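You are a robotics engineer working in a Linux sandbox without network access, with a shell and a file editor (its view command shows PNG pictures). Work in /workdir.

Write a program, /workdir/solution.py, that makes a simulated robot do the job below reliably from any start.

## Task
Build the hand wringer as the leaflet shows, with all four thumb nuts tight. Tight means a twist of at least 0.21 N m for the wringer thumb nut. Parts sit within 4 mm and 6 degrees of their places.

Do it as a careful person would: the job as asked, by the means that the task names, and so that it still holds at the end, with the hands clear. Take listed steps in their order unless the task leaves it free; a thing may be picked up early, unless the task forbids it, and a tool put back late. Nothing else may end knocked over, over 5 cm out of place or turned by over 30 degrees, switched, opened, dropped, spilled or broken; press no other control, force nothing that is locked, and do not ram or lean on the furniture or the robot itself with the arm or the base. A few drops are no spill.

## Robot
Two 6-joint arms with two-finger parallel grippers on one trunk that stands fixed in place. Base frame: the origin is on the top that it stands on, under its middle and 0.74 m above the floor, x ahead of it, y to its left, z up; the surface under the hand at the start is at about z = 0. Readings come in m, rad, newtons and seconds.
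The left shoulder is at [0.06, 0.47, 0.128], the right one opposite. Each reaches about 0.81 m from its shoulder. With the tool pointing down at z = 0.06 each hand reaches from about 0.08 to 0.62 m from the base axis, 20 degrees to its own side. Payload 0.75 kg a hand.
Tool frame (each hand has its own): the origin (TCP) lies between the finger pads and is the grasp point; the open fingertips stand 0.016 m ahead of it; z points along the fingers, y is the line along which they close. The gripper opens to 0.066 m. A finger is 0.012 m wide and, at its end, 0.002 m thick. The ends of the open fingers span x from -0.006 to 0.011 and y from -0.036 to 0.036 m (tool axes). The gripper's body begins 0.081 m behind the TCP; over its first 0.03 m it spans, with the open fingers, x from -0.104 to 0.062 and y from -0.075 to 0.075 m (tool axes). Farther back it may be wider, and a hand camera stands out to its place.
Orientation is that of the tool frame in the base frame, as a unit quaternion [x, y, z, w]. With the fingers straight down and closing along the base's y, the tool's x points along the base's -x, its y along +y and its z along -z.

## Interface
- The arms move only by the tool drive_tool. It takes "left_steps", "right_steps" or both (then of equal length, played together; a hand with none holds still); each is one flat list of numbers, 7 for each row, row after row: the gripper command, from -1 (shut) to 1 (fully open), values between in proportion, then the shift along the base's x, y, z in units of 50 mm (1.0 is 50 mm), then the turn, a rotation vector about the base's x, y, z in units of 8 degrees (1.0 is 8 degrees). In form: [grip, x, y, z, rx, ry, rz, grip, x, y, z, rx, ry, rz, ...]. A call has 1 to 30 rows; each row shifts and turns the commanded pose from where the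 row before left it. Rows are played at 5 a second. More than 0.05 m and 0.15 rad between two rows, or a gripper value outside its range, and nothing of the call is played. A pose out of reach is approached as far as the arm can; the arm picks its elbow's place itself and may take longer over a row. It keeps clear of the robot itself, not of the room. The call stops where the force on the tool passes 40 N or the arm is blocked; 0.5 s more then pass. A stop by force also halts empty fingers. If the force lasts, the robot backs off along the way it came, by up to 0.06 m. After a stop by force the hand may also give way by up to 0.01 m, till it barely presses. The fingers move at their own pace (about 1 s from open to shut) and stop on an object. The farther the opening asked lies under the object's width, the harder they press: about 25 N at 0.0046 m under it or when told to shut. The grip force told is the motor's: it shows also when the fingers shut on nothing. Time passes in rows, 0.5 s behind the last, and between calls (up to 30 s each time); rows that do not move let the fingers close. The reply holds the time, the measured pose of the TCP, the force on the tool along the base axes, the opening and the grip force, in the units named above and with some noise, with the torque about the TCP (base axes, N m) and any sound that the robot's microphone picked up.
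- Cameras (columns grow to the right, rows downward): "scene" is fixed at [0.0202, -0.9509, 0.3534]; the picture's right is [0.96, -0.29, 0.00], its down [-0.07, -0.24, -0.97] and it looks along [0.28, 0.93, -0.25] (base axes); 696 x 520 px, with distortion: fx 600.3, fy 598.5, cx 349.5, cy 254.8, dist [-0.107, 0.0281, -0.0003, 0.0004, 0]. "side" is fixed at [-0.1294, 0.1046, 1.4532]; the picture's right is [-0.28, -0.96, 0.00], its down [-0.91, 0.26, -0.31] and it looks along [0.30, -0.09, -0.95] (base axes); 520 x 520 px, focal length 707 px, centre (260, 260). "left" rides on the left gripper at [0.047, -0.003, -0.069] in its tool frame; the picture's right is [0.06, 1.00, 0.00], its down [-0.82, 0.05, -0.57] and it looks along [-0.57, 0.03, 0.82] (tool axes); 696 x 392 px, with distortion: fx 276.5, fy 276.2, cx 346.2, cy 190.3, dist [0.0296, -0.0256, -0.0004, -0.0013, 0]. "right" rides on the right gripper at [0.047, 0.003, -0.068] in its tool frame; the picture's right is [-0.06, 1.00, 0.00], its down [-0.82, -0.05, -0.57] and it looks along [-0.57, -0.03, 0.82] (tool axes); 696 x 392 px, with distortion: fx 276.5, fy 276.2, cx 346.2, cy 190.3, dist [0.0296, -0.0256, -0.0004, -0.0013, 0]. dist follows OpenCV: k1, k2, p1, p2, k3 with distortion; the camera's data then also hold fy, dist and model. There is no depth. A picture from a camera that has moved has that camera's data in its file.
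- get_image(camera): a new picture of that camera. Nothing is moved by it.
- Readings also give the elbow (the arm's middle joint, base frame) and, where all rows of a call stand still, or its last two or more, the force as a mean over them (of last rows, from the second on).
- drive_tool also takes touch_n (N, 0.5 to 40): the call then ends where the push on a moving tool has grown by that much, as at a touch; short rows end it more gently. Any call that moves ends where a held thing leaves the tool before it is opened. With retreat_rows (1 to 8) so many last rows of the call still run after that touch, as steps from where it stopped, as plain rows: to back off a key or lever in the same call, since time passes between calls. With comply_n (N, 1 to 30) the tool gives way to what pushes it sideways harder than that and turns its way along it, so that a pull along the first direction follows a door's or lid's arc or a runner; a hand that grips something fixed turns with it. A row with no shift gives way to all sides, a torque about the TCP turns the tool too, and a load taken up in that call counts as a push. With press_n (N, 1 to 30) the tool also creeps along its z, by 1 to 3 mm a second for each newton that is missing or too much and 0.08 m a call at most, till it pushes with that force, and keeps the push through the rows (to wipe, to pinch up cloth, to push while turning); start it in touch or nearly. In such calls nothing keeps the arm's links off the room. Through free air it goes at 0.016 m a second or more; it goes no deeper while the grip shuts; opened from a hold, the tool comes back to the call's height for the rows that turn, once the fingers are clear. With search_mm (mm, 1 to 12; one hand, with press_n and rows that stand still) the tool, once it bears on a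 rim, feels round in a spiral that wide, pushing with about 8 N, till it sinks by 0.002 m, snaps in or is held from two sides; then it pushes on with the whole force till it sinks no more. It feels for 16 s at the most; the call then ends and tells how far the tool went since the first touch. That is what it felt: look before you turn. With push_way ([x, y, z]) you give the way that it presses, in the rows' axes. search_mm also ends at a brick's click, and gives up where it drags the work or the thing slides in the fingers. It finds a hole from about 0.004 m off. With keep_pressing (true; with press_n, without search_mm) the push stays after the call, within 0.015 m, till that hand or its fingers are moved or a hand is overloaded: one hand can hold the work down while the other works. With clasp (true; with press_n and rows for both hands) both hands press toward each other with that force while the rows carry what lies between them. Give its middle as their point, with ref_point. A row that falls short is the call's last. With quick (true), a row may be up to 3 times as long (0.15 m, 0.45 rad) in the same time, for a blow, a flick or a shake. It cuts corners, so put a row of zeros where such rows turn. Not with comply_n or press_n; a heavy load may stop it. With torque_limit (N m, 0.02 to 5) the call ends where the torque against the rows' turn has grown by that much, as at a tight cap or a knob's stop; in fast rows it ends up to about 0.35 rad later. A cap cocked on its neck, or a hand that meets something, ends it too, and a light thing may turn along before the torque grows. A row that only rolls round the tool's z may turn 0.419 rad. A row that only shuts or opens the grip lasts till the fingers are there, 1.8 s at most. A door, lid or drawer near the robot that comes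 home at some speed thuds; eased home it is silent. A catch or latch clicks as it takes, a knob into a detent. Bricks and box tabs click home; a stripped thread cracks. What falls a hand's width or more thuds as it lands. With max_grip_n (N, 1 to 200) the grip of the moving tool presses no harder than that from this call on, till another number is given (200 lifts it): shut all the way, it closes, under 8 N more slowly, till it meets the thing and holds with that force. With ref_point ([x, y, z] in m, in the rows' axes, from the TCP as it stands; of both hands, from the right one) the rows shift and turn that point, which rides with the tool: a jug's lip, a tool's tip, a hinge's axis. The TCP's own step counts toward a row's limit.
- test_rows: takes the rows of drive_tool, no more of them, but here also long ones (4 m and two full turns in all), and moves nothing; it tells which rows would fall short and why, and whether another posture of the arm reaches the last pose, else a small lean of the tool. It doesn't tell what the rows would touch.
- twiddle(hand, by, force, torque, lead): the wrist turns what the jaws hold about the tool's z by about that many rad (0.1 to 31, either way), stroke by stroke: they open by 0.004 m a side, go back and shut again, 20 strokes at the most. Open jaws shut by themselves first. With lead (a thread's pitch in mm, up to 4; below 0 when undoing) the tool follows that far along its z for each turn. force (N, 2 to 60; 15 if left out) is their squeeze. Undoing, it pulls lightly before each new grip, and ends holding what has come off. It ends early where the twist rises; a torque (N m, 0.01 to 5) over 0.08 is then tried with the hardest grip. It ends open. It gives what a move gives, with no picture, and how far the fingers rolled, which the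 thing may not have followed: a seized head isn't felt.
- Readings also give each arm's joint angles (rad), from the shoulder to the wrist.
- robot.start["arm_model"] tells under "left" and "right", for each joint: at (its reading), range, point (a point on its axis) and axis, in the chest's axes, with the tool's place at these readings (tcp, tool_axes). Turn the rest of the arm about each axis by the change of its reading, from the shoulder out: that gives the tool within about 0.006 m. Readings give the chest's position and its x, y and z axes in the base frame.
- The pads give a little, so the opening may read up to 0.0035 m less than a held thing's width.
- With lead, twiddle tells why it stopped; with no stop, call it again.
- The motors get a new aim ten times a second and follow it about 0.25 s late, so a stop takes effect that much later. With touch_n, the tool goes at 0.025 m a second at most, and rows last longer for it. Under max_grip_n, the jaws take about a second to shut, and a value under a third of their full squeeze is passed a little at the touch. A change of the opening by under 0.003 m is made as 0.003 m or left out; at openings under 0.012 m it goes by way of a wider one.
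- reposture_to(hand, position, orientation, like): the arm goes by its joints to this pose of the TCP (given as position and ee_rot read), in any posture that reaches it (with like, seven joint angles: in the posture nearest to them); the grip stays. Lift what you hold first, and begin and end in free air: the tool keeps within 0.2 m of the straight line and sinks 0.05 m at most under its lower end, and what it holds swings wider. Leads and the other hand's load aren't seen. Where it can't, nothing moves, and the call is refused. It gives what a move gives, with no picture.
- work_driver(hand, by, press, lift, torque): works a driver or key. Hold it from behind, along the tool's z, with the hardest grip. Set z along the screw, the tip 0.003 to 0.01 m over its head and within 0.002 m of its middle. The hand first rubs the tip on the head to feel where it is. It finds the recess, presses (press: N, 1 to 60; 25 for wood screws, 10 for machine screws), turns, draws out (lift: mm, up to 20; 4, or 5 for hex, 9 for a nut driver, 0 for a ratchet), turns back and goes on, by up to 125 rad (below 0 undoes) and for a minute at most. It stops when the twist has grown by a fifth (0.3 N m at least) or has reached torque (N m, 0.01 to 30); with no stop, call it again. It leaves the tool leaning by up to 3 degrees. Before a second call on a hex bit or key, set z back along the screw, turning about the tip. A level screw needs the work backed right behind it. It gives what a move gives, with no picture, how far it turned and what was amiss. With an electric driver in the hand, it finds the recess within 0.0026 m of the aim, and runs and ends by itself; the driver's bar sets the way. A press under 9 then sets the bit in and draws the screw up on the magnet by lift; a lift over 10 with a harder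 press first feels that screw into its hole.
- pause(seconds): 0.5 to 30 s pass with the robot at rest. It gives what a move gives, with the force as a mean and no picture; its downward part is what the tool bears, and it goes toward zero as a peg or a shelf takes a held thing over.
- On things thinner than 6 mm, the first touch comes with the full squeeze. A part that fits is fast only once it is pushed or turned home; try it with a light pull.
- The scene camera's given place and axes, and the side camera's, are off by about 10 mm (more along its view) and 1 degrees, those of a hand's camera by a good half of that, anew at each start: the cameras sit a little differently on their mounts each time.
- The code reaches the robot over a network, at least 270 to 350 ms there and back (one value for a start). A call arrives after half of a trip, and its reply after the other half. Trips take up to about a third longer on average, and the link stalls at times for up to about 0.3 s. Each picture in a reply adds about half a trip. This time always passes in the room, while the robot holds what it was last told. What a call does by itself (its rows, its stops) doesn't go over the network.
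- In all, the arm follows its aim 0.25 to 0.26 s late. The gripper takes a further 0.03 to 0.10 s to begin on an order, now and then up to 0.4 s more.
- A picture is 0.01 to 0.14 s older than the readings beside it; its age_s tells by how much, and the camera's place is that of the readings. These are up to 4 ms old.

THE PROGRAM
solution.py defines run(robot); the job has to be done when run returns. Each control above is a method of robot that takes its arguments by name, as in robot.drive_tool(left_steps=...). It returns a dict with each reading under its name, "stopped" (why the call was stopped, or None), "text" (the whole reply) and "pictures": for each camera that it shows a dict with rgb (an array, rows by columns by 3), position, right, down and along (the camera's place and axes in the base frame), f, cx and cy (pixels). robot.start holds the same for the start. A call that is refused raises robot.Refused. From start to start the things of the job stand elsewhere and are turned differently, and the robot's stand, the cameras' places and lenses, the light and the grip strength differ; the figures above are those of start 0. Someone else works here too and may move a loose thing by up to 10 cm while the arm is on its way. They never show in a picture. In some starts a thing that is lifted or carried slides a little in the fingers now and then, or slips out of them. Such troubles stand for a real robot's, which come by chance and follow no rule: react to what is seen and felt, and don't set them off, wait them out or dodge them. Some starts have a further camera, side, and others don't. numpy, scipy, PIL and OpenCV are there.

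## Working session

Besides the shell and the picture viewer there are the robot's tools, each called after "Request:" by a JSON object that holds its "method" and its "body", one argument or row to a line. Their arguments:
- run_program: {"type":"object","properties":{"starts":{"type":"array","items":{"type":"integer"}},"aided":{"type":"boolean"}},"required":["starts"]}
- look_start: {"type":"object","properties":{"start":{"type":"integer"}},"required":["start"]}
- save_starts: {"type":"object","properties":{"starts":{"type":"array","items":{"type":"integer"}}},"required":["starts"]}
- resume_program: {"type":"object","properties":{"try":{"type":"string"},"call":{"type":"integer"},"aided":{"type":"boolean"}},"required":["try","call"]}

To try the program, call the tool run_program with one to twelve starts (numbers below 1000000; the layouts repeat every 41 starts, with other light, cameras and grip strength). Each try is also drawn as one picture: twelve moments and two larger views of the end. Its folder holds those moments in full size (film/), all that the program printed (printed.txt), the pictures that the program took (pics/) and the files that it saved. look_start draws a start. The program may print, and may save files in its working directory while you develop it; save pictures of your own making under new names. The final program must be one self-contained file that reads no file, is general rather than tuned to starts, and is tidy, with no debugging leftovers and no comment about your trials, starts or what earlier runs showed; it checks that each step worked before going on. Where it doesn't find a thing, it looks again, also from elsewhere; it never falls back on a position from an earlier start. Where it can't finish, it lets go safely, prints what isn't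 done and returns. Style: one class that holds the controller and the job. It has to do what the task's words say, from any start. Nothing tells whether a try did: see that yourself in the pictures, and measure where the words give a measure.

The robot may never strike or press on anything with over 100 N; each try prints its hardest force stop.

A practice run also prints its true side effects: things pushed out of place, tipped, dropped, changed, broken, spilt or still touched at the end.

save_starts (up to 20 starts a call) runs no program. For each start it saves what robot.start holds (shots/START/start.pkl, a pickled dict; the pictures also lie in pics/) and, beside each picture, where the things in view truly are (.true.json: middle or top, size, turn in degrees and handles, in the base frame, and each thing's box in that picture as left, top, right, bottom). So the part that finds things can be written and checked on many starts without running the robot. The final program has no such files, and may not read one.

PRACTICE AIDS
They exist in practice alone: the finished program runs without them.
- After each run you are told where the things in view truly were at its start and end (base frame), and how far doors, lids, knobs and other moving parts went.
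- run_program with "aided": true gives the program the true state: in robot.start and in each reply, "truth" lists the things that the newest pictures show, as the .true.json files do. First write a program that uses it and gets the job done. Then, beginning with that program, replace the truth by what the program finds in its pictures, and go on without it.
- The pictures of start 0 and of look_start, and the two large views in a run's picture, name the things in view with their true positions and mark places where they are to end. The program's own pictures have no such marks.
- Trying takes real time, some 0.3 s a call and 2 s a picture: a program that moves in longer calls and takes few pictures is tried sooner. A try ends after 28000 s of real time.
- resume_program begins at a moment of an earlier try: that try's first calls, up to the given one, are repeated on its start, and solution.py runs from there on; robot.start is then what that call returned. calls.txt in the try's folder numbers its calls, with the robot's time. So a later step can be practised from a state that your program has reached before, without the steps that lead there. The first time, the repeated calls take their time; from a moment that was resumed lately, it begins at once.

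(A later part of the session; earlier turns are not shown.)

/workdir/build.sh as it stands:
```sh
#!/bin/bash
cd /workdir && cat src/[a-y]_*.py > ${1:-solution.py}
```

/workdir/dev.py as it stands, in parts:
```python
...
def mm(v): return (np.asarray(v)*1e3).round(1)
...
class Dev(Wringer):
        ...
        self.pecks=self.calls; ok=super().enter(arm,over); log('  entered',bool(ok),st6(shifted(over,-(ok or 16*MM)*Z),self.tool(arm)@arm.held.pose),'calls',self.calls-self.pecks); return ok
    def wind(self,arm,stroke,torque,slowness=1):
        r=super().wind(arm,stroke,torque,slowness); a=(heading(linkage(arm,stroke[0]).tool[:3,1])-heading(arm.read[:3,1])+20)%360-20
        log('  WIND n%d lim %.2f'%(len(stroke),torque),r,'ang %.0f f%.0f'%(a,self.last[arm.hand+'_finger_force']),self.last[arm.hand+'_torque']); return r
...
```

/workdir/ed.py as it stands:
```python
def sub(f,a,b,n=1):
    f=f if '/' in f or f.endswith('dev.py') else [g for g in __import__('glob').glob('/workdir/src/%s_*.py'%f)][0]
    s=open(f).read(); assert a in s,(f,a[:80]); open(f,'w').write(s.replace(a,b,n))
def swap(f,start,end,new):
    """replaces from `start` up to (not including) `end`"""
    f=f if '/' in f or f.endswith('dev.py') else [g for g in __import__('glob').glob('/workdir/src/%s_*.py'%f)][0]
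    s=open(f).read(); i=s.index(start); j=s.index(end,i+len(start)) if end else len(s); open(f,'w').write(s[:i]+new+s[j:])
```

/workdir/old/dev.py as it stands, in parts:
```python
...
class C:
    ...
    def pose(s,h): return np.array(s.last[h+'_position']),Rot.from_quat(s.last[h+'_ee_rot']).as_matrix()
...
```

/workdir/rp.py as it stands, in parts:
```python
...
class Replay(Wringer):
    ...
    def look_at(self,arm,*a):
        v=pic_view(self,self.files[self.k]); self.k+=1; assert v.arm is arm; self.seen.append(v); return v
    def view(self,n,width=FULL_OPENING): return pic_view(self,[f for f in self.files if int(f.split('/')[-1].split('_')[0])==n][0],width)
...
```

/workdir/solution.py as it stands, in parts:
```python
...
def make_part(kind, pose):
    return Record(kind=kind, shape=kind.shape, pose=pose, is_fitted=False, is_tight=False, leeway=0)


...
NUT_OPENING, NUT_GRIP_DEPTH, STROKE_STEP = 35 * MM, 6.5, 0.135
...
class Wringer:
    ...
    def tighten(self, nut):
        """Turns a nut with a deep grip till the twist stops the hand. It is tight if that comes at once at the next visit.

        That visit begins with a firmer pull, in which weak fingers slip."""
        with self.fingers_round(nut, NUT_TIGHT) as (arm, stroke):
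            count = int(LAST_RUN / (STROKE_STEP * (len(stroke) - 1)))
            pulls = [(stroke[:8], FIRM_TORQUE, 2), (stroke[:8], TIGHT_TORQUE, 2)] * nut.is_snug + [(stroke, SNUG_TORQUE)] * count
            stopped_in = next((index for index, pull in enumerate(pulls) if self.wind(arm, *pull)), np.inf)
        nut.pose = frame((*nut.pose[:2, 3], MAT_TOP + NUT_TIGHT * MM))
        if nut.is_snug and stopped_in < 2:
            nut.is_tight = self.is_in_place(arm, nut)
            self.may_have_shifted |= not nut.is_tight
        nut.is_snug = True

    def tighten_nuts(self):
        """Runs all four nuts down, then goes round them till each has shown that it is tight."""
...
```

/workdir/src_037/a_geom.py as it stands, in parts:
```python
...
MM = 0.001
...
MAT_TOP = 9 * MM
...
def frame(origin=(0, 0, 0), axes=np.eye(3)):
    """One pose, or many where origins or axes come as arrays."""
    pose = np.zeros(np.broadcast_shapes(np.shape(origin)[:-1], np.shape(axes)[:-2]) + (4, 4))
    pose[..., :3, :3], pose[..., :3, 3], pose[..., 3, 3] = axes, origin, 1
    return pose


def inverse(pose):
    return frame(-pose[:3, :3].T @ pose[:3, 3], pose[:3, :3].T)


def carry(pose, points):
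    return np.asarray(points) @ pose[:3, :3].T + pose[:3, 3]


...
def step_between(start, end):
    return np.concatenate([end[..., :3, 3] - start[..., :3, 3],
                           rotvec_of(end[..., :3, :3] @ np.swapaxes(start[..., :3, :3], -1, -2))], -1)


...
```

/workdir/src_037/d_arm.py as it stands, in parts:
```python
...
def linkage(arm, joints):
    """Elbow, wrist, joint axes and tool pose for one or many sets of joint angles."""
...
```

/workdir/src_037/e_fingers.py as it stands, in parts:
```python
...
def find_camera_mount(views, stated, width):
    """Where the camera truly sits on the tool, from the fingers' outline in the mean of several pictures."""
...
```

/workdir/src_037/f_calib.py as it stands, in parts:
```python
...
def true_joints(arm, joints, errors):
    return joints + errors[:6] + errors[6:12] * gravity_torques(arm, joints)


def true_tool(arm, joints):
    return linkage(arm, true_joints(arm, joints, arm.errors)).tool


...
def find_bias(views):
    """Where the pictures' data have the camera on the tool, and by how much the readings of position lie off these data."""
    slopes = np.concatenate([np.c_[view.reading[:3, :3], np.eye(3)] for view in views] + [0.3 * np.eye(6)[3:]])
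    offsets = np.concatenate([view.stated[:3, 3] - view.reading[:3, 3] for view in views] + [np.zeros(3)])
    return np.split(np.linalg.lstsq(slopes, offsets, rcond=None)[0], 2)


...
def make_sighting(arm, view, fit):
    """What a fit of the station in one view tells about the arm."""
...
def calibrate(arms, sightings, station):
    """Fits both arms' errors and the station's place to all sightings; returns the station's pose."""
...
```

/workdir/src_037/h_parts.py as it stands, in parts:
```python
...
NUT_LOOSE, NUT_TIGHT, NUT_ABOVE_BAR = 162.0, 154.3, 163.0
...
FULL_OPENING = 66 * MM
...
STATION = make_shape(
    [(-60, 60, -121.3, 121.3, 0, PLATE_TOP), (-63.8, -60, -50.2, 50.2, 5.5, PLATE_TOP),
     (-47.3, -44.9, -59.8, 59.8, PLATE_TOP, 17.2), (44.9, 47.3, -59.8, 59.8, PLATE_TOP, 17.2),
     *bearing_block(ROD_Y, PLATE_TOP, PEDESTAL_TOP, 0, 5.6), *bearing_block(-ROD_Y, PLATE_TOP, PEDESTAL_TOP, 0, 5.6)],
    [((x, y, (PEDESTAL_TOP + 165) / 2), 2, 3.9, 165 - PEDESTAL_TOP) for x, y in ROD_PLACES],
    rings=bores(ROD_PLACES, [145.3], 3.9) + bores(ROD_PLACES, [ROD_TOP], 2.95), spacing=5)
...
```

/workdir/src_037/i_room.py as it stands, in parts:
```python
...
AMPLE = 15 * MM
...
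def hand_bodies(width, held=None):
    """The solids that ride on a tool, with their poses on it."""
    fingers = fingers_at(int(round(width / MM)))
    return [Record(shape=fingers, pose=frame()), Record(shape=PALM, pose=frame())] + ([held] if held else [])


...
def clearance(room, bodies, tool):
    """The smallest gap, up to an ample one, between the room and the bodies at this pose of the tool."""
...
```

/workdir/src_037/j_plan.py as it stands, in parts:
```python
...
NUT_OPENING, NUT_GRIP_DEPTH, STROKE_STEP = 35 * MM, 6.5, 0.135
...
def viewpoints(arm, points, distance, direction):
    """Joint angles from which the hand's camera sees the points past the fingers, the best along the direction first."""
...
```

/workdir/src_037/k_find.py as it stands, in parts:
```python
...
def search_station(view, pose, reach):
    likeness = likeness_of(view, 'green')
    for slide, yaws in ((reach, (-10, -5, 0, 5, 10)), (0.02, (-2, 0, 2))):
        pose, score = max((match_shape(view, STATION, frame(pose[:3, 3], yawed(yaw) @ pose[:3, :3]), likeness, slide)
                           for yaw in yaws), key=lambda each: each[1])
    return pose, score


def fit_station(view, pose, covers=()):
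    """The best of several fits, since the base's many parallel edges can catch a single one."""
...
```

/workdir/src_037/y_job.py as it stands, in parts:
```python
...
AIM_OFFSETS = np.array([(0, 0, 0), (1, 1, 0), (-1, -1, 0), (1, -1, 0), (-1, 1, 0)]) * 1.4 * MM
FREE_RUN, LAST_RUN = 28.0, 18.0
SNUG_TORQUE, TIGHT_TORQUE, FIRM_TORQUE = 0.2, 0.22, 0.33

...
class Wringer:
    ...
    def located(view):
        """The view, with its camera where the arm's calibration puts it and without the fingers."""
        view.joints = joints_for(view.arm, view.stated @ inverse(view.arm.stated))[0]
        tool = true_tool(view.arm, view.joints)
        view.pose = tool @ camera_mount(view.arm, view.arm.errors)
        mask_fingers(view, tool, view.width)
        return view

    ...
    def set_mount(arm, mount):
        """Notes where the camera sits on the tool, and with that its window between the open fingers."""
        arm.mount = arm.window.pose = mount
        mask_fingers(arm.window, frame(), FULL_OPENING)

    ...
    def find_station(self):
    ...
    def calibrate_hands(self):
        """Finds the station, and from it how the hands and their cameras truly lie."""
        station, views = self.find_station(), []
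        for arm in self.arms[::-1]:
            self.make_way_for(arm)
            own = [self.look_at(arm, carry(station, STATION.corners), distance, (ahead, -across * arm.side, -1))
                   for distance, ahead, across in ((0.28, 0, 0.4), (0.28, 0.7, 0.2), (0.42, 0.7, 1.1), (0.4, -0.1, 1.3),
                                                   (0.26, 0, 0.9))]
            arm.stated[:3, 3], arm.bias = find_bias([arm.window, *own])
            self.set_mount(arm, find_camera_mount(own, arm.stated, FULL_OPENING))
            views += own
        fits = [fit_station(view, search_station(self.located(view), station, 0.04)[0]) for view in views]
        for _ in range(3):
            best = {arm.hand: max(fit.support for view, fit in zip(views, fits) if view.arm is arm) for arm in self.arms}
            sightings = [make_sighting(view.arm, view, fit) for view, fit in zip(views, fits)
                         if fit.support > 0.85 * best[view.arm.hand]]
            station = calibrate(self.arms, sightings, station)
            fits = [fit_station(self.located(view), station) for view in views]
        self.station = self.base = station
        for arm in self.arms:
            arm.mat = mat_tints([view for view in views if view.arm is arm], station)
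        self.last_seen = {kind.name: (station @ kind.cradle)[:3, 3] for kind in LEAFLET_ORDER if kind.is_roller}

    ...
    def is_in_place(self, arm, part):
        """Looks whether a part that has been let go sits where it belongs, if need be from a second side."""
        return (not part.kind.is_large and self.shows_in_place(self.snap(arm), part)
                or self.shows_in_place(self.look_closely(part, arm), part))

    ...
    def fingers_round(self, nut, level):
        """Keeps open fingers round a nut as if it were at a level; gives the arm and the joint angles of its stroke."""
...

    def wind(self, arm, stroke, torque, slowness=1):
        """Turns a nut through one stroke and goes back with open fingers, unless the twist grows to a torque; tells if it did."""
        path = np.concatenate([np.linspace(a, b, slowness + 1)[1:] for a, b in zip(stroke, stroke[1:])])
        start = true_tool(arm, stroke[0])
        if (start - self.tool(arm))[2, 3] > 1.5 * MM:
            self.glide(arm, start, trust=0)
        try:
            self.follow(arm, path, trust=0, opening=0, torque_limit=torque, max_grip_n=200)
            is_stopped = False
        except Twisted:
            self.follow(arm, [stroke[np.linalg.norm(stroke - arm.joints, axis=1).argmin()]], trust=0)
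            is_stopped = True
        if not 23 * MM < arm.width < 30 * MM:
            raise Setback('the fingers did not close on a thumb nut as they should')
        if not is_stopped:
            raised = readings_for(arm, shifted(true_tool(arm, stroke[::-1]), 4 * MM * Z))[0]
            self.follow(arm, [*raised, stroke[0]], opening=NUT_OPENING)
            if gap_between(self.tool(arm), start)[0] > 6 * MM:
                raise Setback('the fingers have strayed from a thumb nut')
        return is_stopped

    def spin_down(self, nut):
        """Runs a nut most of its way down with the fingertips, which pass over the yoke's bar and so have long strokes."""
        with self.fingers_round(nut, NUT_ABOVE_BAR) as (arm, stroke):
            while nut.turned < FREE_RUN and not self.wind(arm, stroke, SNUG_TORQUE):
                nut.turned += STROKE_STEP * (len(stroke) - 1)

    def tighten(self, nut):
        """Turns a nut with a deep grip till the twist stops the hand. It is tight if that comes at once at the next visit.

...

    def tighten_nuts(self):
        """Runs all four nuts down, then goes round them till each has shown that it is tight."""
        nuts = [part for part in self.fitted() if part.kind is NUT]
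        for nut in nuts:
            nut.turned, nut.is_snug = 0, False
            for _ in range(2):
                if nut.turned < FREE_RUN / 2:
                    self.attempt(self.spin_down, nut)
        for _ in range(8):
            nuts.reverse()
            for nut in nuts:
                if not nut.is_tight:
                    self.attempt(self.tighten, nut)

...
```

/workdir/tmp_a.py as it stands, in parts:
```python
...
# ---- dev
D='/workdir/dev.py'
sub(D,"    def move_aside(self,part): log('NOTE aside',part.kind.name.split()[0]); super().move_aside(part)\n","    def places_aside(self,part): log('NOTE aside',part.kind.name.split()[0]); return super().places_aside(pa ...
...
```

```bash
cd /workdir; sed -n 520,590p solution.py; sed -n 1095,1110p solution.py; sed -n 1190,1222p solution.py;  sed -n 1917,1945p solution.py
```

```text
# ---------------------------------------------------------------- where the hands truly are

# An arm's errors: offsets of its joints (rad), how they bend under torque (rad / N m), and a step of the camera's mount.
ERROR_SPREAD = np.r_[0.01, 0.01, 0.012, 0.03, 0.03, 0.05, 1e-6, 0.001, 0.0015, 0.004, 0.004, 1e-6,
                     [0.5 * MM] * 3, [0.005] * 3]


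def true_joints(arm, joints, errors):
    return joints + errors[:6] + errors[6:12] * gravity_torques(arm, joints)


def true_tool(arm, joints):
    return linkage(arm, true_joints(arm, joints, arm.errors)).tool


def readings_for(arm, poses):
    """The joint readings at which the tool truly takes the poses, and how far they stay within the arm's range."""
    wanted, spare = joints_for(arm, poses)
    joints = wanted - (true_joints(arm, wanted, arm.errors) - wanted)
    within = np.minimum(joints - arm.limits[:, 0], arm.limits[:, 1] - joints).min(-1) - 0.03
    return joints, np.min([spare, within, joints[..., 2] - arm.bend - 0.38], axis=0)


def find_bias(views):
    """Where the pictures' data have the camera on the tool, and by how much the readings of position lie off these data."""
    slopes = np.concatenate([np.c_[view.reading[:3, :3], np.eye(3)] for view in views] + [0.3 * np.eye(6)[3:]])
    offsets = np.concatenate([view.stated[:3, 3] - view.reading[:3, 3] for view in views] + [np.zeros(3)])
    return np.split(np.linalg.lstsq(slopes, offsets, rcond=None)[0], 2)


def camera_mount(arm, errors):
    """The camera's pose on the tool; the step turns it about the fingertips, whose place in the picture is well known."""
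    return frame(errors[12:15], turn(errors[15:18])) @ arm.mount


def make_sighting(arm, view, fit):
    """What a fit of the station in one view tells about the arm."""
    back = np.kron(np.eye(2), view.pose[:3, :3].T)
    firm = back @ fit.firmness @ back.T
    firm = firm @ np.linalg.inv(np.eye(6) + np.linalg.inv(firmness(0.6, 0.08)) @ firm)
    values, vectors = np.linalg.eigh((firm + firm.T) / 2)
    return Record(arm=arm, joints=view.joints, seen=inverse(view.pose) @ fit.pose,
                  root=(vectors * np.sqrt(np.maximum(values, 0))).T)


def calibrate(arms, sightings, station):
    """Fits both arms' errors and the station's place to all sightings; returns the station's pose."""
    spread = np.r_[ERROR_SPREAD, ERROR_SPREAD, 0.1, 0.1, 0.1]

    def placed(values):
        return frame((values[36], values[37], MAT_TOP), turn(Z * values[38]))

    def misfits(values):
        rows = [(values - np.r_[np.zeros(36), start[36:]]) / spread]
        for arm, errors in zip(arms, (values[:18], values[18:36])):
            own = [each for each in sightings if each.arm is arm]
            if own:
                tools = linkage(arm, true_joints(arm, np.array([each.joints for each in own]), errors)).tool
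                expected = np.linalg.inv(tools @ camera_mount(arm, errors)) @ placed(values)
                steps = step_between(expected, np.array([each.seen for each in own]))
                rows.append(np.einsum('nij,nj->ni', np.array([each.root for each in own]), steps).ravel())
        return np.concatenate(rows)

    start = np.r_[arms[0].errors, arms[1].errors, station[:2, 3], np.radians(heading(station[:, 0]))]
    values = least_squares(misfits, start, x_scale=spread, loss='soft_l1', f_scale=2.5, max_nfev=12).x
    arms[0].errors, arms[1].errors = values[:18], values[18:36]
    return placed(values)


# ---------------------------------------------------------------- searching a picture for a shape



def viewpoints(arm, points, distance, direction):
    """Joint angles from which the hand's camera sees the points past the fingers, the best along the direction first."""
    rays = LOOKING_AXES @ unit(30 * MM * Z - arm.mount[:3, 3])
    middle = (points.min(0) + points.max(0)) / 2
    tools = frame(middle - distance * rays - LOOKING_AXES @ arm.mount[:3, 3], LOOKING_AXES)
    joints, spare = readings_for(arm, tools)
    on_tool = (points - tools[:, None, :3, 3]) @ LOOKING_AXES
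    hidden = 1 - falls_on(arm.window.usable, project(arm.window, on_tool.reshape(-1, 3))).reshape(len(tools), -1).mean(1)
    costs = (12 * np.sum((rays - unit(direction)) ** 2, axis=1) + 5 * hidden + 12 * np.maximum(0.3 - spare, 0) ** 2
             + 0.3 * np.linalg.norm(joints - arm.joints, axis=1))
    return [joints[k] for k in np.argsort(costs) if spare[k] > 0]


def blur_of(view, shape, pose, covers, focus, belief):
        view.colours['cream and red'] = np.maximum(view.colours['cream'], scarlet)
    return view.colours[colour] * view.usable


def search_station(view, pose, reach):
    likeness = likeness_of(view, 'green')
    for slide, yaws in ((reach, (-10, -5, 0, 5, 10)), (0.02, (-2, 0, 2))):
        pose, score = max((match_shape(view, STATION, frame(pose[:3, 3], yawed(yaw) @ pose[:3, :3]), likeness, slide)
                           for yaw in yaws), key=lambda each: each[1])
    return pose, score


def fit_station(view, pose, covers=()):
    """The best of several fits, since the base's many parallel edges can catch a single one."""
    belief, scatter = firmness(20, 4), np.random.default_rng(0).normal(0, [4 * MM] * 3 + [0.02] * 3, (6, 6))
    best = max((fit_pose(view, STATION, pose, belief, covers, reach) for reach in (5, 16)), key=lambda fit: fit.support)
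    for step in scatter:
        best = max(best, fit_pose(view, STATION, nudged(best.pose, step), belief, covers, 8), key=lambda fit: fit.support)
    return best


def fit_standing(view, shape, pose, covers):
    """The fit of a shape that has slid about on the mat, from many starts round a pose and round the best match of colour."""
    slides = np.arange(-6, 7) * 4 * MM
    steps = [np.r_[x, y, 0, 0, 0, np.radians(yaw)] for x, y, yaw in product(slides, slides, np.arange(-9, 10, 1.5))]
    starts = [start for rough in (pose, search_station(view, pose, 0.1)[0])
              for start in likeliest(view, shape, np.array([nudged(rough, step) for step in steps]), rough, covers, 3)]
    return max((fit_pose(view, shape, start, firmness((6, 6, 1.5), (0.25, 0.25, 2)), covers, 8) for start in starts),
               key=lambda fit: fit.support)


def gaps_under(station, shape, pose):
    """How high a shape's probes are over the table, the mat (not its very edge) or a support that they are not down beside."""
    def leave(self, arm):
        """Lets go of a loose part and looks how it lies; it is forgotten if it is not there."""
        part = self.let_go(arm)
        part.pose = grounded(self.station, part.shape, part.pose)
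        self.examine(self.look_closely(part, arm) if part.kind.is_large else self.snap(arm), part, 0.015)

    def base_in(self, view, shape, covers, least_support=0.28):
        """The pose of the wringer's base as a view has it, which allows for what is left of that hand's errors.

        A view that shows too little of the base will only do right after it has been located."""
        fit = fit_pose(view, shape, self.base, firmness(2, 0.25), covers, 5)
        is_known, self.is_just_located = self.is_just_located, False
        if fit.support < least_support and not is_known:
            self.may_have_shifted = True
            raise Setback('the base of the wringer does not show where it was')
        return self.base if fit.support < least_support else fit.pose

    def take_aim(self, arm, hover):
        """Holds the part near a pose, where the camera sees past it; the base's pose as it is seen from there."""
        tool, room, bodies = self.tool_for(arm, hover), self.room(), hand_bodies(arm.width, arm.held)
        poses = [pose for pose in sighting_poses(arm, tool, self.base, self.fitted(), hover[:3, 3] - 0.02 * Z)
                 if readings_for(arm, pose)[1] > 0 and clearance(room, bodies, pose) > 8 * MM]
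        self.travel(arm, [readings_for(arm, pose)[0] for pose in poses[:3] + [tool]])
        view = self.check_grip(arm)
        return self.base_in(view, STATION, self.fitted() + placed_on(self.tool(arm), [arm.held]))

    def bring(self, arm, poses, pace=NEAR_PACE, trust=0.5):
        self.glide(arm, self.tool_for(arm, poses), pace, trust)
```

```bash
cd /workdir; cat > /tmp/c1.py <<'E'
import sys; sys.path.insert(0,'/workdir')
from rp import *
np.set_printoptions(suppress=True,linewidth=200)
for run in ('037_129','037_136','037_138'):
    w=Replay(run); w.calibrate_hands(); st=w.station
    print(run,mm(st[:3,3]))
    for v in w.seen[1:]: print('  ',v.hand,v.joints.round(2))
    w.station=None
    room,bodies=w.room(),hand_bodies(FULL_OPENING)
    for arm in w.arms:
        last=[v for v in w.seen if v.arm is arm][-1].joints
        for spec in ((0.3,0.5,0.4),(0.26,0.35,0.5),(0.24,0.3,0.2)):
            arm.joints=last; d,a,c=spec
            j=next(j for j in viewpoints(arm,carry(st,STATION.corners),d,np.array((a,-c*arm.side,-1.))) if clearance(room,bodies,true_tool(arm,j))>=AMPLE)
            print('  new',arm.hand,spec,j.round(2),mm(true_tool(arm,j)[:3,3]))
    if run=='037_129':
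        for n in (1795,1829,1864,1895,1928,1944,1955,2001,2016):
            v=w.view(n,NUT_OPENING); print('  nut view',n,v.hand,v.joints.round(2))
E
python /tmp/c1.py
```

```text
037_129 [425.8   0.1   9. ]
   right [0.5  0.42 1.05 0.78 1.56 1.06]
   right [0.99 0.12 1.43 0.03 1.07 1.51]
   right [ 0.41 -0.33  1.81  0.72  1.35  0.35]
   right [ 0.27  0.07  1.4   0.5   1.52 -1.28]
   right [ 0.73  0.44  0.92  0.08  1.53 -1.36]
   left [-0.63  0.3   1.22 -0.69  1.22 -1.57]
   left [-0.94  0.21  1.27 -0.17  1.15 -1.44]
   left [-0.46 -0.21  1.67 -0.73  1.38 -0.43]
   left [-0.33  0.14  1.31 -0.51  1.55  1.21]
   left [-0.78  0.43  0.97 -0.11  1.51  0.79]
  new left (0.3, 0.5, 0.4) [-1.24  0.44  0.88  0.57  1.76  0.48] [317.6  54.9 277.3]
  new left (0.26, 0.35, 0.5) [-0.99  0.45  0.89  0.24  1.64  0.64] [376.4  70.9 251.2]
  new left (0.24, 0.3, 0.2) [-0.79  0.37  1.13 -0.37  1.32 -1.25] [381.7  47.5 239.6]
  new right (0.3, 0.5, 0.4) [ 1.25  0.28  1.19 -0.59  1.53 -0.41] [313.7 -71.2 258.7]
  new right (0.26, 0.35, 0.5) [ 1.    0.39  1.02 -0.25  1.52 -0.65] [374.5 -74.9 239. ]
  new right (0.24, 0.3, 0.2) [0.86 0.41 1.05 0.22 1.25 1.8 ] [393.7 -24.5 239.2]
  nut view 1795 left [-0.84  0.59  0.75  0.03  1.82 -0.88]
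  nut view 1829 left [-0.77  0.36  1.16  0.05  1.21 -0.01]
  nut view 1864 right [ 0.8   0.36  1.17 -0.09  1.19 -0.02]
  nut view 1895 right [0.51 0.38 1.35 0.76 1.17 1.69]
  nut view 1928 left [-0.48  0.41  1.31 -0.81  1.24 -1.67]
  nut view 1944 left [-0.84  0.58  0.79  0.03  1.78 -0.08]
  nut view 1955 right [ 0.87  0.6   0.75 -0.08  1.79  0.05]
  nut view 2001 left [-0.49  0.4   1.32 -0.82  1.23 -1.67]
  nut view 2016 right [0.51 0.38 1.35 0.76 1.18 1.68]
037_136 [425.2  -1.3   9. ]
   right [0.54 0.38 1.12 0.78 1.52 1.07]
   right [ 1.01 -0.06  1.76  0.04  0.65  2.04]
   right [ 0.47 -0.37  1.85  0.7   1.32  0.41]
   right [ 0.31  0.03  1.46  0.5   1.5  -1.25]
   right [ 0.72  0.4   1.02  0.19  1.55 -0.84]
   left [-0.88  0.45  0.82  0.09  1.63  1.24]
   left [-1.23  0.48  0.89  0.52  1.73  0.45]
   left [-1.06 -0.31  1.65  0.28  1.34  0.51]
   left [-0.39  0.02  1.39 -0.4   1.38  1.71]
   left [-0.81  0.42  0.95 -0.02  1.51  1.28]
  new left (0.3, 0.5, 0.4) [-1.22  0.48  0.82  0.55  1.77  0.55] [324.3  48.6 275.2]
  new left (0.26, 0.35, 0.5) [-0.98  0.48  0.84  0.21  1.65  0.69] [381.4  64.6 247.8]
  new left (0.24, 0.3, 0.2) [-1.08  0.47  0.96  0.44  1.41  1.61] [391.5  33.8 238.9]
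  new right (0.3, 0.5, 0.4) [ 1.06  0.31  1.01 -0.21  1.63 -0.01] [331.8 -79.5 277.2]
  new right (0.26, 0.35, 0.5) [ 0.97  0.3   1.14 -0.11  1.45 -0.07] [357.  -78.1 241.8]
  new right (0.24, 0.3, 0.2) [ 1.2   0.24  1.43 -0.73  1.04 -1.71] [358.6 -38.1 234.7]
037_138 [418.   -2.9   9. ]
   right [0.63 0.33 1.18 0.6  1.1  2.59]
   right [1.02 0.03 1.64 0.02 0.67 2.05]
   right [ 0.53 -0.29  1.77  0.7   1.27  0.44]
   right [ 0.37  0.11  1.34  0.48  1.5  -1.19]
   right [ 0.76  0.49  0.87  0.16  1.58 -0.79]
   left [-0.82  0.4   0.89  0.08  1.59  1.29]
   left [-1.17  0.37  1.04  0.52  1.65  0.46]
   left [-0.94 -0.33  1.67  0.23  1.34  0.63]
   left [-0.24  0.11  1.34 -0.52  1.59  1.29]
   left [-0.75  0.4   0.98 -0.03  1.5   1.35]
  new left (0.3, 0.5, 0.4) [-1.25  0.45  0.85  0.57  1.75  0.46] [308.5  48.5 278.1]
  new left (0.26, 0.35, 0.5) [-1.    0.44  0.88  0.24  1.62  0.6 ] [367.7  65.5 252.6]
  new left (0.24, 0.3, 0.2) [-1.25  0.37  1.22  0.78  1.23  1.76] [349.1  14.6 237.5]
  new right (0.3, 0.5, 0.4) [ 1.08  0.38  0.89 -0.2   1.74 -0.04] [317.2 -70.5 277.9]
  new right (0.26, 0.35, 0.5) [ 0.99  0.49  0.79 -0.19  1.71 -0.65] [368.9 -67.6 254.6]
  new right (0.24, 0.3, 0.2) [0.83 0.35 1.12 0.35 1.21 1.82] [377.8 -29.8 246.4]
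```

```bash
cd /workdir; cat ed.py; cat > /tmp/ed1.py <<'E'
from ed import *
sub('y',"FREE_RUN, LAST_RUN = 28.0, 18.0\n","FREE_RUN, LAST_RUN, LEAST_RUN, WHOLE_RUN = 28.0, 18.0, 36.5, 41.5\n")
sub('y',"(0.26, 0, 0.9))]","(0.26, 0, 0.9), (0.3, 0.5, 0.4))]")
sub('y',"fit.support > 0.85 * best","fit.support > 0.75 * best")
sub('y','''    def wind(self, arm, stroke, torque, slowness=1):''','''    def wind(self, arm, nut, stroke, torque, slowness=1):''')
sub('y','''        if not is_stopped:
            raised =''','''        if not is_stopped:
            nut.turned += roll_of(stroke)
            raised =''')
swap('y','''            while nut.turned < FREE_RUN and not self.wind''','''    def tighten_nuts(self):''','''            is_stopped = False
            while nut.turned < FREE_RUN and not is_stopped:
                is_stopped = self.wind(arm, nut, stroke, SNUG_TORQUE)

    def tighten(self, nut):
        """Turns a nut with a deep grip till the twist stops the hand. It is tight if that comes again at the next visit.

        That visit begins with firmer pulls, in which weak fingers slip, for more turns than the thread has.
        A stop that comes before the thread can be used up has to come at one more visit."""
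        with self.fingers_round(nut, NUT_TIGHT) as (arm, stroke):
            firm_pulls = [(stroke[:8], FIRM_TORQUE, 2)] * max(1, round((WHOLE_RUN - nut.turned) / roll_of(stroke[:8])))
            checks = [*firm_pulls, (stroke[:8], TIGHT_TORQUE, 2)] if nut.is_snug else []
            pulls = checks + [(stroke, SNUG_TORQUE)] * int(LAST_RUN / roll_of(stroke))
            stopped_in = next((index for index, pull in enumerate(pulls) if self.wind(arm, nut, *pull)), np.inf)
        nut.pose = frame((*nut.pose[:2, 3], MAT_TOP + NUT_TIGHT * MM))
        nut.is_snug, nut.stops = True, nut.stops + 1 if stopped_in < len(checks) else 0
        if nut.stops > (nut.turned < LEAST_RUN):
            nut.is_tight = self.is_in_place(arm, nut)
            self.may_have_shifted |= not nut.is_tight

''')
sub('y',"nut.turned, nut.is_snug = 0, False","nut.turned, nut.stops, nut.is_snug = 0, 0, False")
E
grep -n "def turning_stroke" src/*.py; tail -8 src/j_plan.py
```

```text
def sub(f,a,b,n=1):
    f=f if '/' in f or f.endswith('dev.py') else [g for g in __import__('glob').glob('/workdir/src/%s_*.py'%f)][0]
    s=open(f).read(); assert a in s,(f,a[:80]); open(f,'w').write(s.replace(a,b,n))
def swap(f,start,end,new):
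    """replaces from `start` up to (not including) `end`"""
    f=f if '/' in f or f.endswith('dev.py') else [g for g in __import__('glob').glob('/workdir/src/%s_*.py'%f)][0]
    s=open(f).read(); i=s.index(start); j=s.index(end,i+len(start)) if end else len(s); open(f,'w').write(s[:i]+new+s[j:])
src/j_plan.py:213:def turning_stroke(arm, room, nut, leans=(0, 12, -12, 24, -24, 36, -36, 48, -48)):
            best = max(best, (merit, tools[run]), key=lambda each: each[0])
    return best[1]


def patch_around(centre, half):
    return np.array([np.add(centre, (x, y, 0)) for x, y in product(np.linspace(-half, half, 5), repeat=2)])
```

```bash
cd /workdir; cat >> /tmp/ed1.py <<'E'
sub('y',"if nut.stops > (nut.turned < LEAST_RUN):","if nut.stops >= (1 if nut.turned > LEAST_RUN else 2):")
sub('y',"        nut.is_snug, nut.stops = True, nut.stops + 1 if stopped_in < len(checks) else 0\n","        nut.is_snug = True\n        nut.stops = nut.stops + 1 if stopped_in < len(checks) else 0\n")
sub('j','''def patch_around(centre, half):''','''def roll_of(stroke):
    return STROKE_STEP * (len(stroke) - 1)


def patch_around(centre, half):''')
sub('/workdir/dev.py',"def wind(self,arm,stroke,torque,slowness=1):\n        r=super().wind(arm,stroke,torque,slowness)","def wind(self,arm,nut,stroke,torque,slowness=1):\n        r=super().wind(arm,nut,stroke,torque,slowness)")
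E
PYTHONPATH=/workdir python /tmp/ed1.py && ./build.sh && diff old/solution_037.py solution.py; awk 'length>130' solution.py; python -m pyflakes solution.py 2>&1 | head
```

```text
1150a1151,1154
> def roll_of(stroke):
>     return STROKE_STEP * (len(stroke) - 1)
> 
> 
1456c1460
< FREE_RUN, LAST_RUN = 28.0, 18.0
---
> FREE_RUN, LAST_RUN, LEAST_RUN, WHOLE_RUN = 28.0, 18.0, 36.5, 41.5
1660c1664
<                                                    (0.26, 0, 0.9))]
---
>                                                    (0.26, 0, 0.9), (0.3, 0.5, 0.4))]
1668c1672
<                          if fit.support > 0.85 * best[view.arm.hand]]
---
>                          if fit.support > 0.75 * best[view.arm.hand]]
2244c2248
<     def wind(self, arm, stroke, torque, slowness=1):
---
>     def wind(self, arm, nut, stroke, torque, slowness=1):
2258a2263
>             nut.turned += roll_of(stroke)
2268,2269c2273,2275
<             while nut.turned < FREE_RUN and not self.wind(arm, stroke, SNUG_TORQUE):
<                 nut.turned += STROKE_STEP * (len(stroke) - 1)
---
>             is_stopped = False
>             while nut.turned < FREE_RUN and not is_stopped:
>                 is_stopped = self.wind(arm, nut, stroke, SNUG_TORQUE)
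2272c2278
<         """Turns a nut with a deep grip till the twist stops the hand. It is tight if that comes at once at the next visit.
---
>         """Turns a nut with a deep grip till the twist stops the hand. It is tight if that comes again at the next visit.
2274c2280,2281
<         That visit begins with a firmer pull, in which weak fingers slip."""
---
>         That visit begins with firmer pulls, in which weak fingers slip, for more turns than the thread has.
>         A stop that comes before the thread can be used up has to come at one more visit."""
2276,2278c2283,2286
<             count = int(LAST_RUN / (STROKE_STEP * (len(stroke) - 1)))
<             pulls = [(stroke[:8], FIRM_TORQUE, 2), (stroke[:8], TIGHT_TORQUE, 2)] * nut.is_snug + [(stroke, SNUG_TORQUE)] * count
<             stopped_in = next((index for index, pull in enumerate(pulls) if self.wind(arm, *pull)), np.inf)
---
>             firm_pulls = [(stroke[:8], FIRM_TORQUE, 2)] * max(1, round((WHOLE_RUN - nut.turned) / roll_of(stroke[:8])))
>             checks = [*firm_pulls, (stroke[:8], TIGHT_TORQUE, 2)] if nut.is_snug else []
>             pulls = checks + [(stroke, SNUG_TORQUE)] * int(LAST_RUN / roll_of(stroke))
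>             stopped_in = next((index for index, pull in enumerate(pulls) if self.wind(arm, nut, *pull)), np.inf)
2280c2288,2290
<         if nut.is_snug and stopped_in < 2:
---
>         nut.is_snug = True
>         nut.stops = nut.stops + 1 if stopped_in < len(checks) else 0
>         if nut.stops >= (1 if nut.turned > LEAST_RUN else 2):
2283d2292
<         nut.is_snug = True
2289c2298
<             nut.turned, nut.is_snug = 0, False
---
>             nut.turned, nut.stops, nut.is_snug = 0, 0, False
python3.13: No module named pyflakes
```

Request:
{"method": "save_starts", "body": {
  "starts": [130,131,132,133,134,135,137,139,140]
}}

```text
shots/130: start.pkl, pics/000_scene.true.json, pics/000_right.true.json, pics/000_left.true.json, pics/000_side.true.json
shots/131: start.pkl, pics/000_scene.true.json, pics/000_right.true.json, pics/000_left.true.json, pics/000_side.true.json
shots/132: start.pkl, pics/000_scene.true.json, pics/000_right.true.json, pics/000_left.true.json, pics/000_side.true.json
shots/133: start.pkl, pics/000_scene.true.json, pics/000_right.true.json, pics/000_left.true.json, pics/000_side.true.json
shots/134: start.pkl, pics/000_scene.true.json, pics/000_right.true.json, pics/000_left.true.json, pics/000_side.true.json
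shots/135: start.pkl, pics/000_scene.true.json, pics/000_right.true.json, pics/000_left.true.json, pics/000_side.true.json
shots/137: start.pkl, pics/000_scene.true.json, pics/000_right.true.json, pics/000_left.true.json, pics/000_side.true.json
shots/139: start.pkl, pics/000_scene.true.json, pics/000_right.true.json, pics/000_left.true.json, pics/000_side.true.json
shots/140: start.pkl, pics/000_scene.true.json, pics/000_right.true.json, pics/000_left.true.json, pics/000_side.true.json
```

```bash
cd /workdir; cat > /tmp/c2.py <<'E'
import sys; sys.path.insert(0,'/workdir')
from rp import *
np.set_printoptions(suppress=True,linewidth=200)
def cal(w,views,station,fits,thr):
    for a in w.arms: a.errors=np.zeros(18)
    for v in views: w.located(v)
    for _ in range(3):
        best={a.hand:max(f.support for v,f in zip(views,fits) if v.arm is a) for a in w.arms}
        used=[f.support>thr*best[v.arm.hand] for v,f in zip(views,fits)]
        station=calibrate(w.arms,[make_sighting(v.arm,v,f) for v,f,u in zip(views,fits,used) if u],station)
        fits=[fit_station(w.located(v),station) for v in views]
    res=[np.linalg.norm(step_between(station,f.pose)[:3]) for f in fits]
    return station,used,[a.errors.copy() for a in w.arms],[f.support for f in fits],res
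for s in sys.argv[1:]:
    w=Replay('037_'+s); station=w.find_station(); views=[]
    for arm in w.arms[::-1]:
        own=[w.look_at(arm) for _ in range(5)]
        arm.stated[:3,3],arm.bias=find_bias([arm.window,*own]); w.set_mount(arm,find_camera_mount(own,arm.stated,FULL_OPENING)); views+=own
    fits=[fit_station(v,search_station(w.located(v),station,0.04)[0]) for v in views]
    R=[cal(w,views,station,fits,t) for t in (.85,.75)]
    d=[]
    for k,a in enumerate(w.arms):
        Q=np.array([[-0.84,0.59,0.75,0.03,1.82,-0.88],[-0.48,0.41,1.31,-0.81,1.24,-1.67],[-1.1,.45,.9,.5,1.5,.5]])*(1 if k==0 else np.array([-1,1,1,-1,1,-1]))
        T=[inverse(r[0])@linkage(a,true_joints(a,Q,r[2][k])).tool for r in R]
        d.append(mm(np.linalg.norm(T[0][:,:3,3]-T[1][:,:3,3],axis=1)))
    print(s,'diff',*d)
    for r in R: print('    ',''.join('x' if u else '.' for u in r[1]),np.round(r[3],2),mm(r[4]),flush=True)
E
(python /tmp/c2.py 129 130 131 132 133 134 > /tmp/c2a.txt 2>&1 &  python /tmp/c2.py 135 136 137 138 139 140 > /tmp/c2b.txt 2>&1; wait); cat /tmp/c2a.txt /tmp/c2b.txt
```

```text
129 diff [0.6 1.3 0.5] [0.2 0.1 0.4]
     xxxxx.xxxx [0.64 0.7  0.66 0.7  0.68 0.55 0.64 0.62 0.67 0.63] [0.3 0.4 1.2 0.9 0.5 3.6 0.9 1.7 0.8 1.8]
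     xxxxxxxxxx [0.64 0.7  0.66 0.7  0.68 0.55 0.64 0.62 0.67 0.63] [0.5 0.5 1.3 1.  0.6 2.  1.4 0.9 1.7 1.6]
130 diff [0. 0. 0.] [0.  0.  0.1]
     xxxxxxxxxx [0.67 0.74 0.69 0.69 0.66 0.66 0.7  0.7  0.73 0.65] [0.7 0.3 0.6 0.9 0.6 0.6 1.1 1.  1.1 0.4]
     xxxxxxxxxx [0.68 0.74 0.69 0.69 0.66 0.66 0.7  0.69 0.73 0.65] [0.7 0.3 0.6 0.8 0.7 0.6 1.1 1.  1.1 0.4]
131 diff [0. 0. 0.] [0. 0. 0.]
     xxxxxxxxxx [0.67 0.76 0.72 0.71 0.7  0.66 0.7  0.66 0.68 0.67] [0.7 0.3 1.2 1.1 0.3 0.2 0.4 1.  0.5 0.2]
     xxxxxxxxxx [0.67 0.76 0.72 0.71 0.7  0.66 0.7  0.66 0.68 0.67] [0.7 0.3 1.2 1.1 0.3 0.2 0.4 1.  0.5 0.2]
132 diff [0. 0. 0.] [0. 0. 0.]
     xxxxxxxxxx [0.53 0.61 0.58 0.62 0.56 0.51 0.58 0.57 0.6  0.58] [0.5 0.3 1.3 1.  0.4 3.6 0.7 0.3 1.1 0.5]
     xxxxxxxxxx [0.53 0.61 0.58 0.62 0.56 0.52 0.58 0.57 0.6  0.58] [0.5 0.3 1.3 1.  0.4 3.6 0.7 0.3 1.1 0.5]
133 diff [0. 0. 0.] [0. 0. 0.]
     xxxxxxxxxx [0.63 0.73 0.69 0.71 0.68 0.56 0.64 0.6  0.61 0.61] [0.4 0.9 1.2 0.6 0.4 0.4 0.5 2.8 1.  0.9]
     xxxxxxxxxx [0.63 0.73 0.69 0.71 0.68 0.56 0.64 0.6  0.61 0.61] [0.4 0.9 1.2 0.6 0.4 0.4 0.5 2.7 1.  1. ]
134 diff [0.7 0.9 0.6] [0.4 0.4 0.5]
     .xxxx.xxxx [0.6  0.71 0.65 0.66 0.66 0.6  0.69 0.69 0.73 0.68] [0.4 0.4 2.  0.4 0.6 2.6 0.5 1.1 0.5 0.7]
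     xxxxxxxxxx [0.6  0.71 0.65 0.66 0.66 0.6  0.69 0.69 0.73 0.68] [0.3 0.5 1.9 0.6 0.6 2.  0.9 0.4 0.8 0.8]
135 diff [0.  0.1 0. ] [0. 0. 0.]
     xxxxxxxxxx [0.64 0.73 0.72 0.69 0.68 0.56 0.6  0.6  0.6  0.59] [0.6 0.6 1.8 0.7 0.8 0.7 0.6 1.  0.7 0.3]
     xxxxxxxxxx [0.64 0.72 0.72 0.69 0.68 0.56 0.6  0.6  0.61 0.59] [0.6 0.6 1.8 0.7 0.8 0.8 0.6 1.  0.7 0.3]
136 diff [0. 0. 0.] [0. 0. 0.]
     xxxxxxxxxx [0.59 0.64 0.63 0.64 0.65 0.6  0.63 0.63 0.65 0.63] [0.1 0.7 1.6 0.6 0.8 0.3 0.5 1.2 1.1 0.3]
     xxxxxxxxxx [0.59 0.64 0.63 0.64 0.65 0.6  0.63 0.63 0.65 0.63] [0.1 0.7 1.6 0.6 0.8 0.3 0.5 1.2 1.1 0.3]
137 diff [0. 0. 0.] [0. 0. 0.]
     xxxxxxxxxx [0.64 0.72 0.68 0.68 0.66 0.61 0.64 0.64 0.68 0.64] [0.5 0.5 0.8 0.8 0.5 0.3 0.4 0.4 0.9 0.5]
     xxxxxxxxxx [0.64 0.72 0.68 0.68 0.66 0.61 0.64 0.64 0.68 0.64] [0.5 0.5 0.8 0.8 0.5 0.3 0.4 0.4 0.9 0.5]
138 diff [0. 0. 0.] [0. 0. 0.]
     xxxxxxxxxx [0.63 0.64 0.64 0.66 0.65 0.62 0.62 0.62 0.68 0.64] [0.4 0.7 0.8 0.6 0.6 0.5 0.8 0.2 1.7 0.7]
     xxxxxxxxxx [0.63 0.64 0.64 0.66 0.65 0.62 0.62 0.62 0.68 0.64] [0.4 0.7 0.8 0.6 0.6 0.5 0.9 0.1 1.7 0.7]
139 diff [0.5 0.4 0.6] [0.1 0.  0.1]
     xxxxx.xxxx [0.62 0.62 0.61 0.64 0.64 0.62 0.73 0.7  0.74 0.69] [1.2 0.5 0.5 0.9 0.7 0.5 0.7 0.3 1.3 0.9]
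     xxxxxxxxxx [0.62 0.62 0.61 0.64 0.64 0.62 0.73 0.69 0.74 0.69] [1.1 0.5 0.5 0.9 0.6 0.3 0.6 0.4 1.2 1. ]
140 diff [0. 0. 0.] [0. 0. 0.]
     xxxxxxxxxx [0.58 0.67 0.62 0.64 0.62 0.69 0.67 0.7  0.72 0.7 ] [0.7 0.4 1.6 0.7 0.7 0.4 0.8 0.5 1.2 0.5]
     xxxxxxxxxx [0.58 0.67 0.62 0.64 0.63 0.69 0.67 0.7  0.72 0.7 ] [0.7 0.5 1.6 0.7 0.7 0.4 0.8 0.5 1.2 0.5]
```

```bash
cd /workdir; cat > /tmp/m1.py <<'E'
import sys; sys.path.insert(0,'/workdir')
import solution as S, numpy as np
from contextlib import contextmanager
class M(S.Wringer):
    def __init__(s,weak,false_at,seat):
        s.weak,s.false_at,s.seat,s.k,s.true,s.log=weak,false_at,seat,0,0,[]; s.may_have_shifted=False; s.arms=[]; s.base=None
        s.parts=[S.make_part(S.NUT,S.frame())]; s.parts[0].is_fitted=True
    @contextmanager
    def fingers_round(s,nut,level): s.log.append('|'); yield None,np.zeros((19 if level==S.NUT_ABOVE_BAR else 8,6))
    def wind(s,arm,nut,stroke,torque,slowness=1):
        s.k+=1; stop=s.k in s.false_at
        if not stop:
            s.true=min(s.seat,s.true+S.roll_of(stroke)); stop=s.true>=s.seat and not(s.weak and torque>.3)
        if not stop: nut.turned+=S.roll_of(stroke)
        s.log.append({.2:'s',.22:'t',.33:'F'}[torque]+'!'*stop); return stop
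    def is_in_place(s,*a): return True
for weak,fa,seat in ((0,(),38),(1,(),38),(0,(15,),38),(1,(15,),38),(1,(15,17),38),(0,(15,16),38),(0,(3,),38),(0,(),33),(1,(),33)):
    m=M(weak,fa,seat); m.tighten_nuts(); print(weak,fa,seat,''.join(m.log),m.parts[0].is_tight,m.true>=m.seat)
E
python /tmp/m1.py; cp solution.py old/solution_038.py; cp -r src src_038; ls log.txt fits.pkl 2>/dev/null; grep -n "open(\|import " solution.py
```

```text
0 () 38 |ssssssssssss|ssssssssss!|F! True True
1 () 38 |ssssssssssss|ssssssssss!|FFFFt! True True
0 (15,) 38 |ssssssssssss|sss!|FFFFFFFF! True True
1 (15,) 38 |ssssssssssss|sss!|FFFFFFFFFFFt! True True
1 (15, 17) 38 |ssssssssssss|sss!|FF!|FFFFFFFFFFt! True True
0 (15, 16) 38 |ssssssssssss|sss!|F!|FFFFFFFF! True True
0 (3,) 38 |sss!|ssssssssss|ssssssssss!|F! True True
0 () 33 |ssssssssssss|sssss!|F!|F! True True
1 () 33 |ssssssssssss|sssss!|FFFFFFFFFt! True True
2:from collections import Counter
3:from contextlib import contextmanager
4:from functools import cache, partial
5:from itertools import islice, product, tee
6:from types import SimpleNamespace as Record
8:import cv2
9:import numpy as np
10:from scipy.optimize import least_squares
11:from scipy.spatial.transform import Rotation
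```

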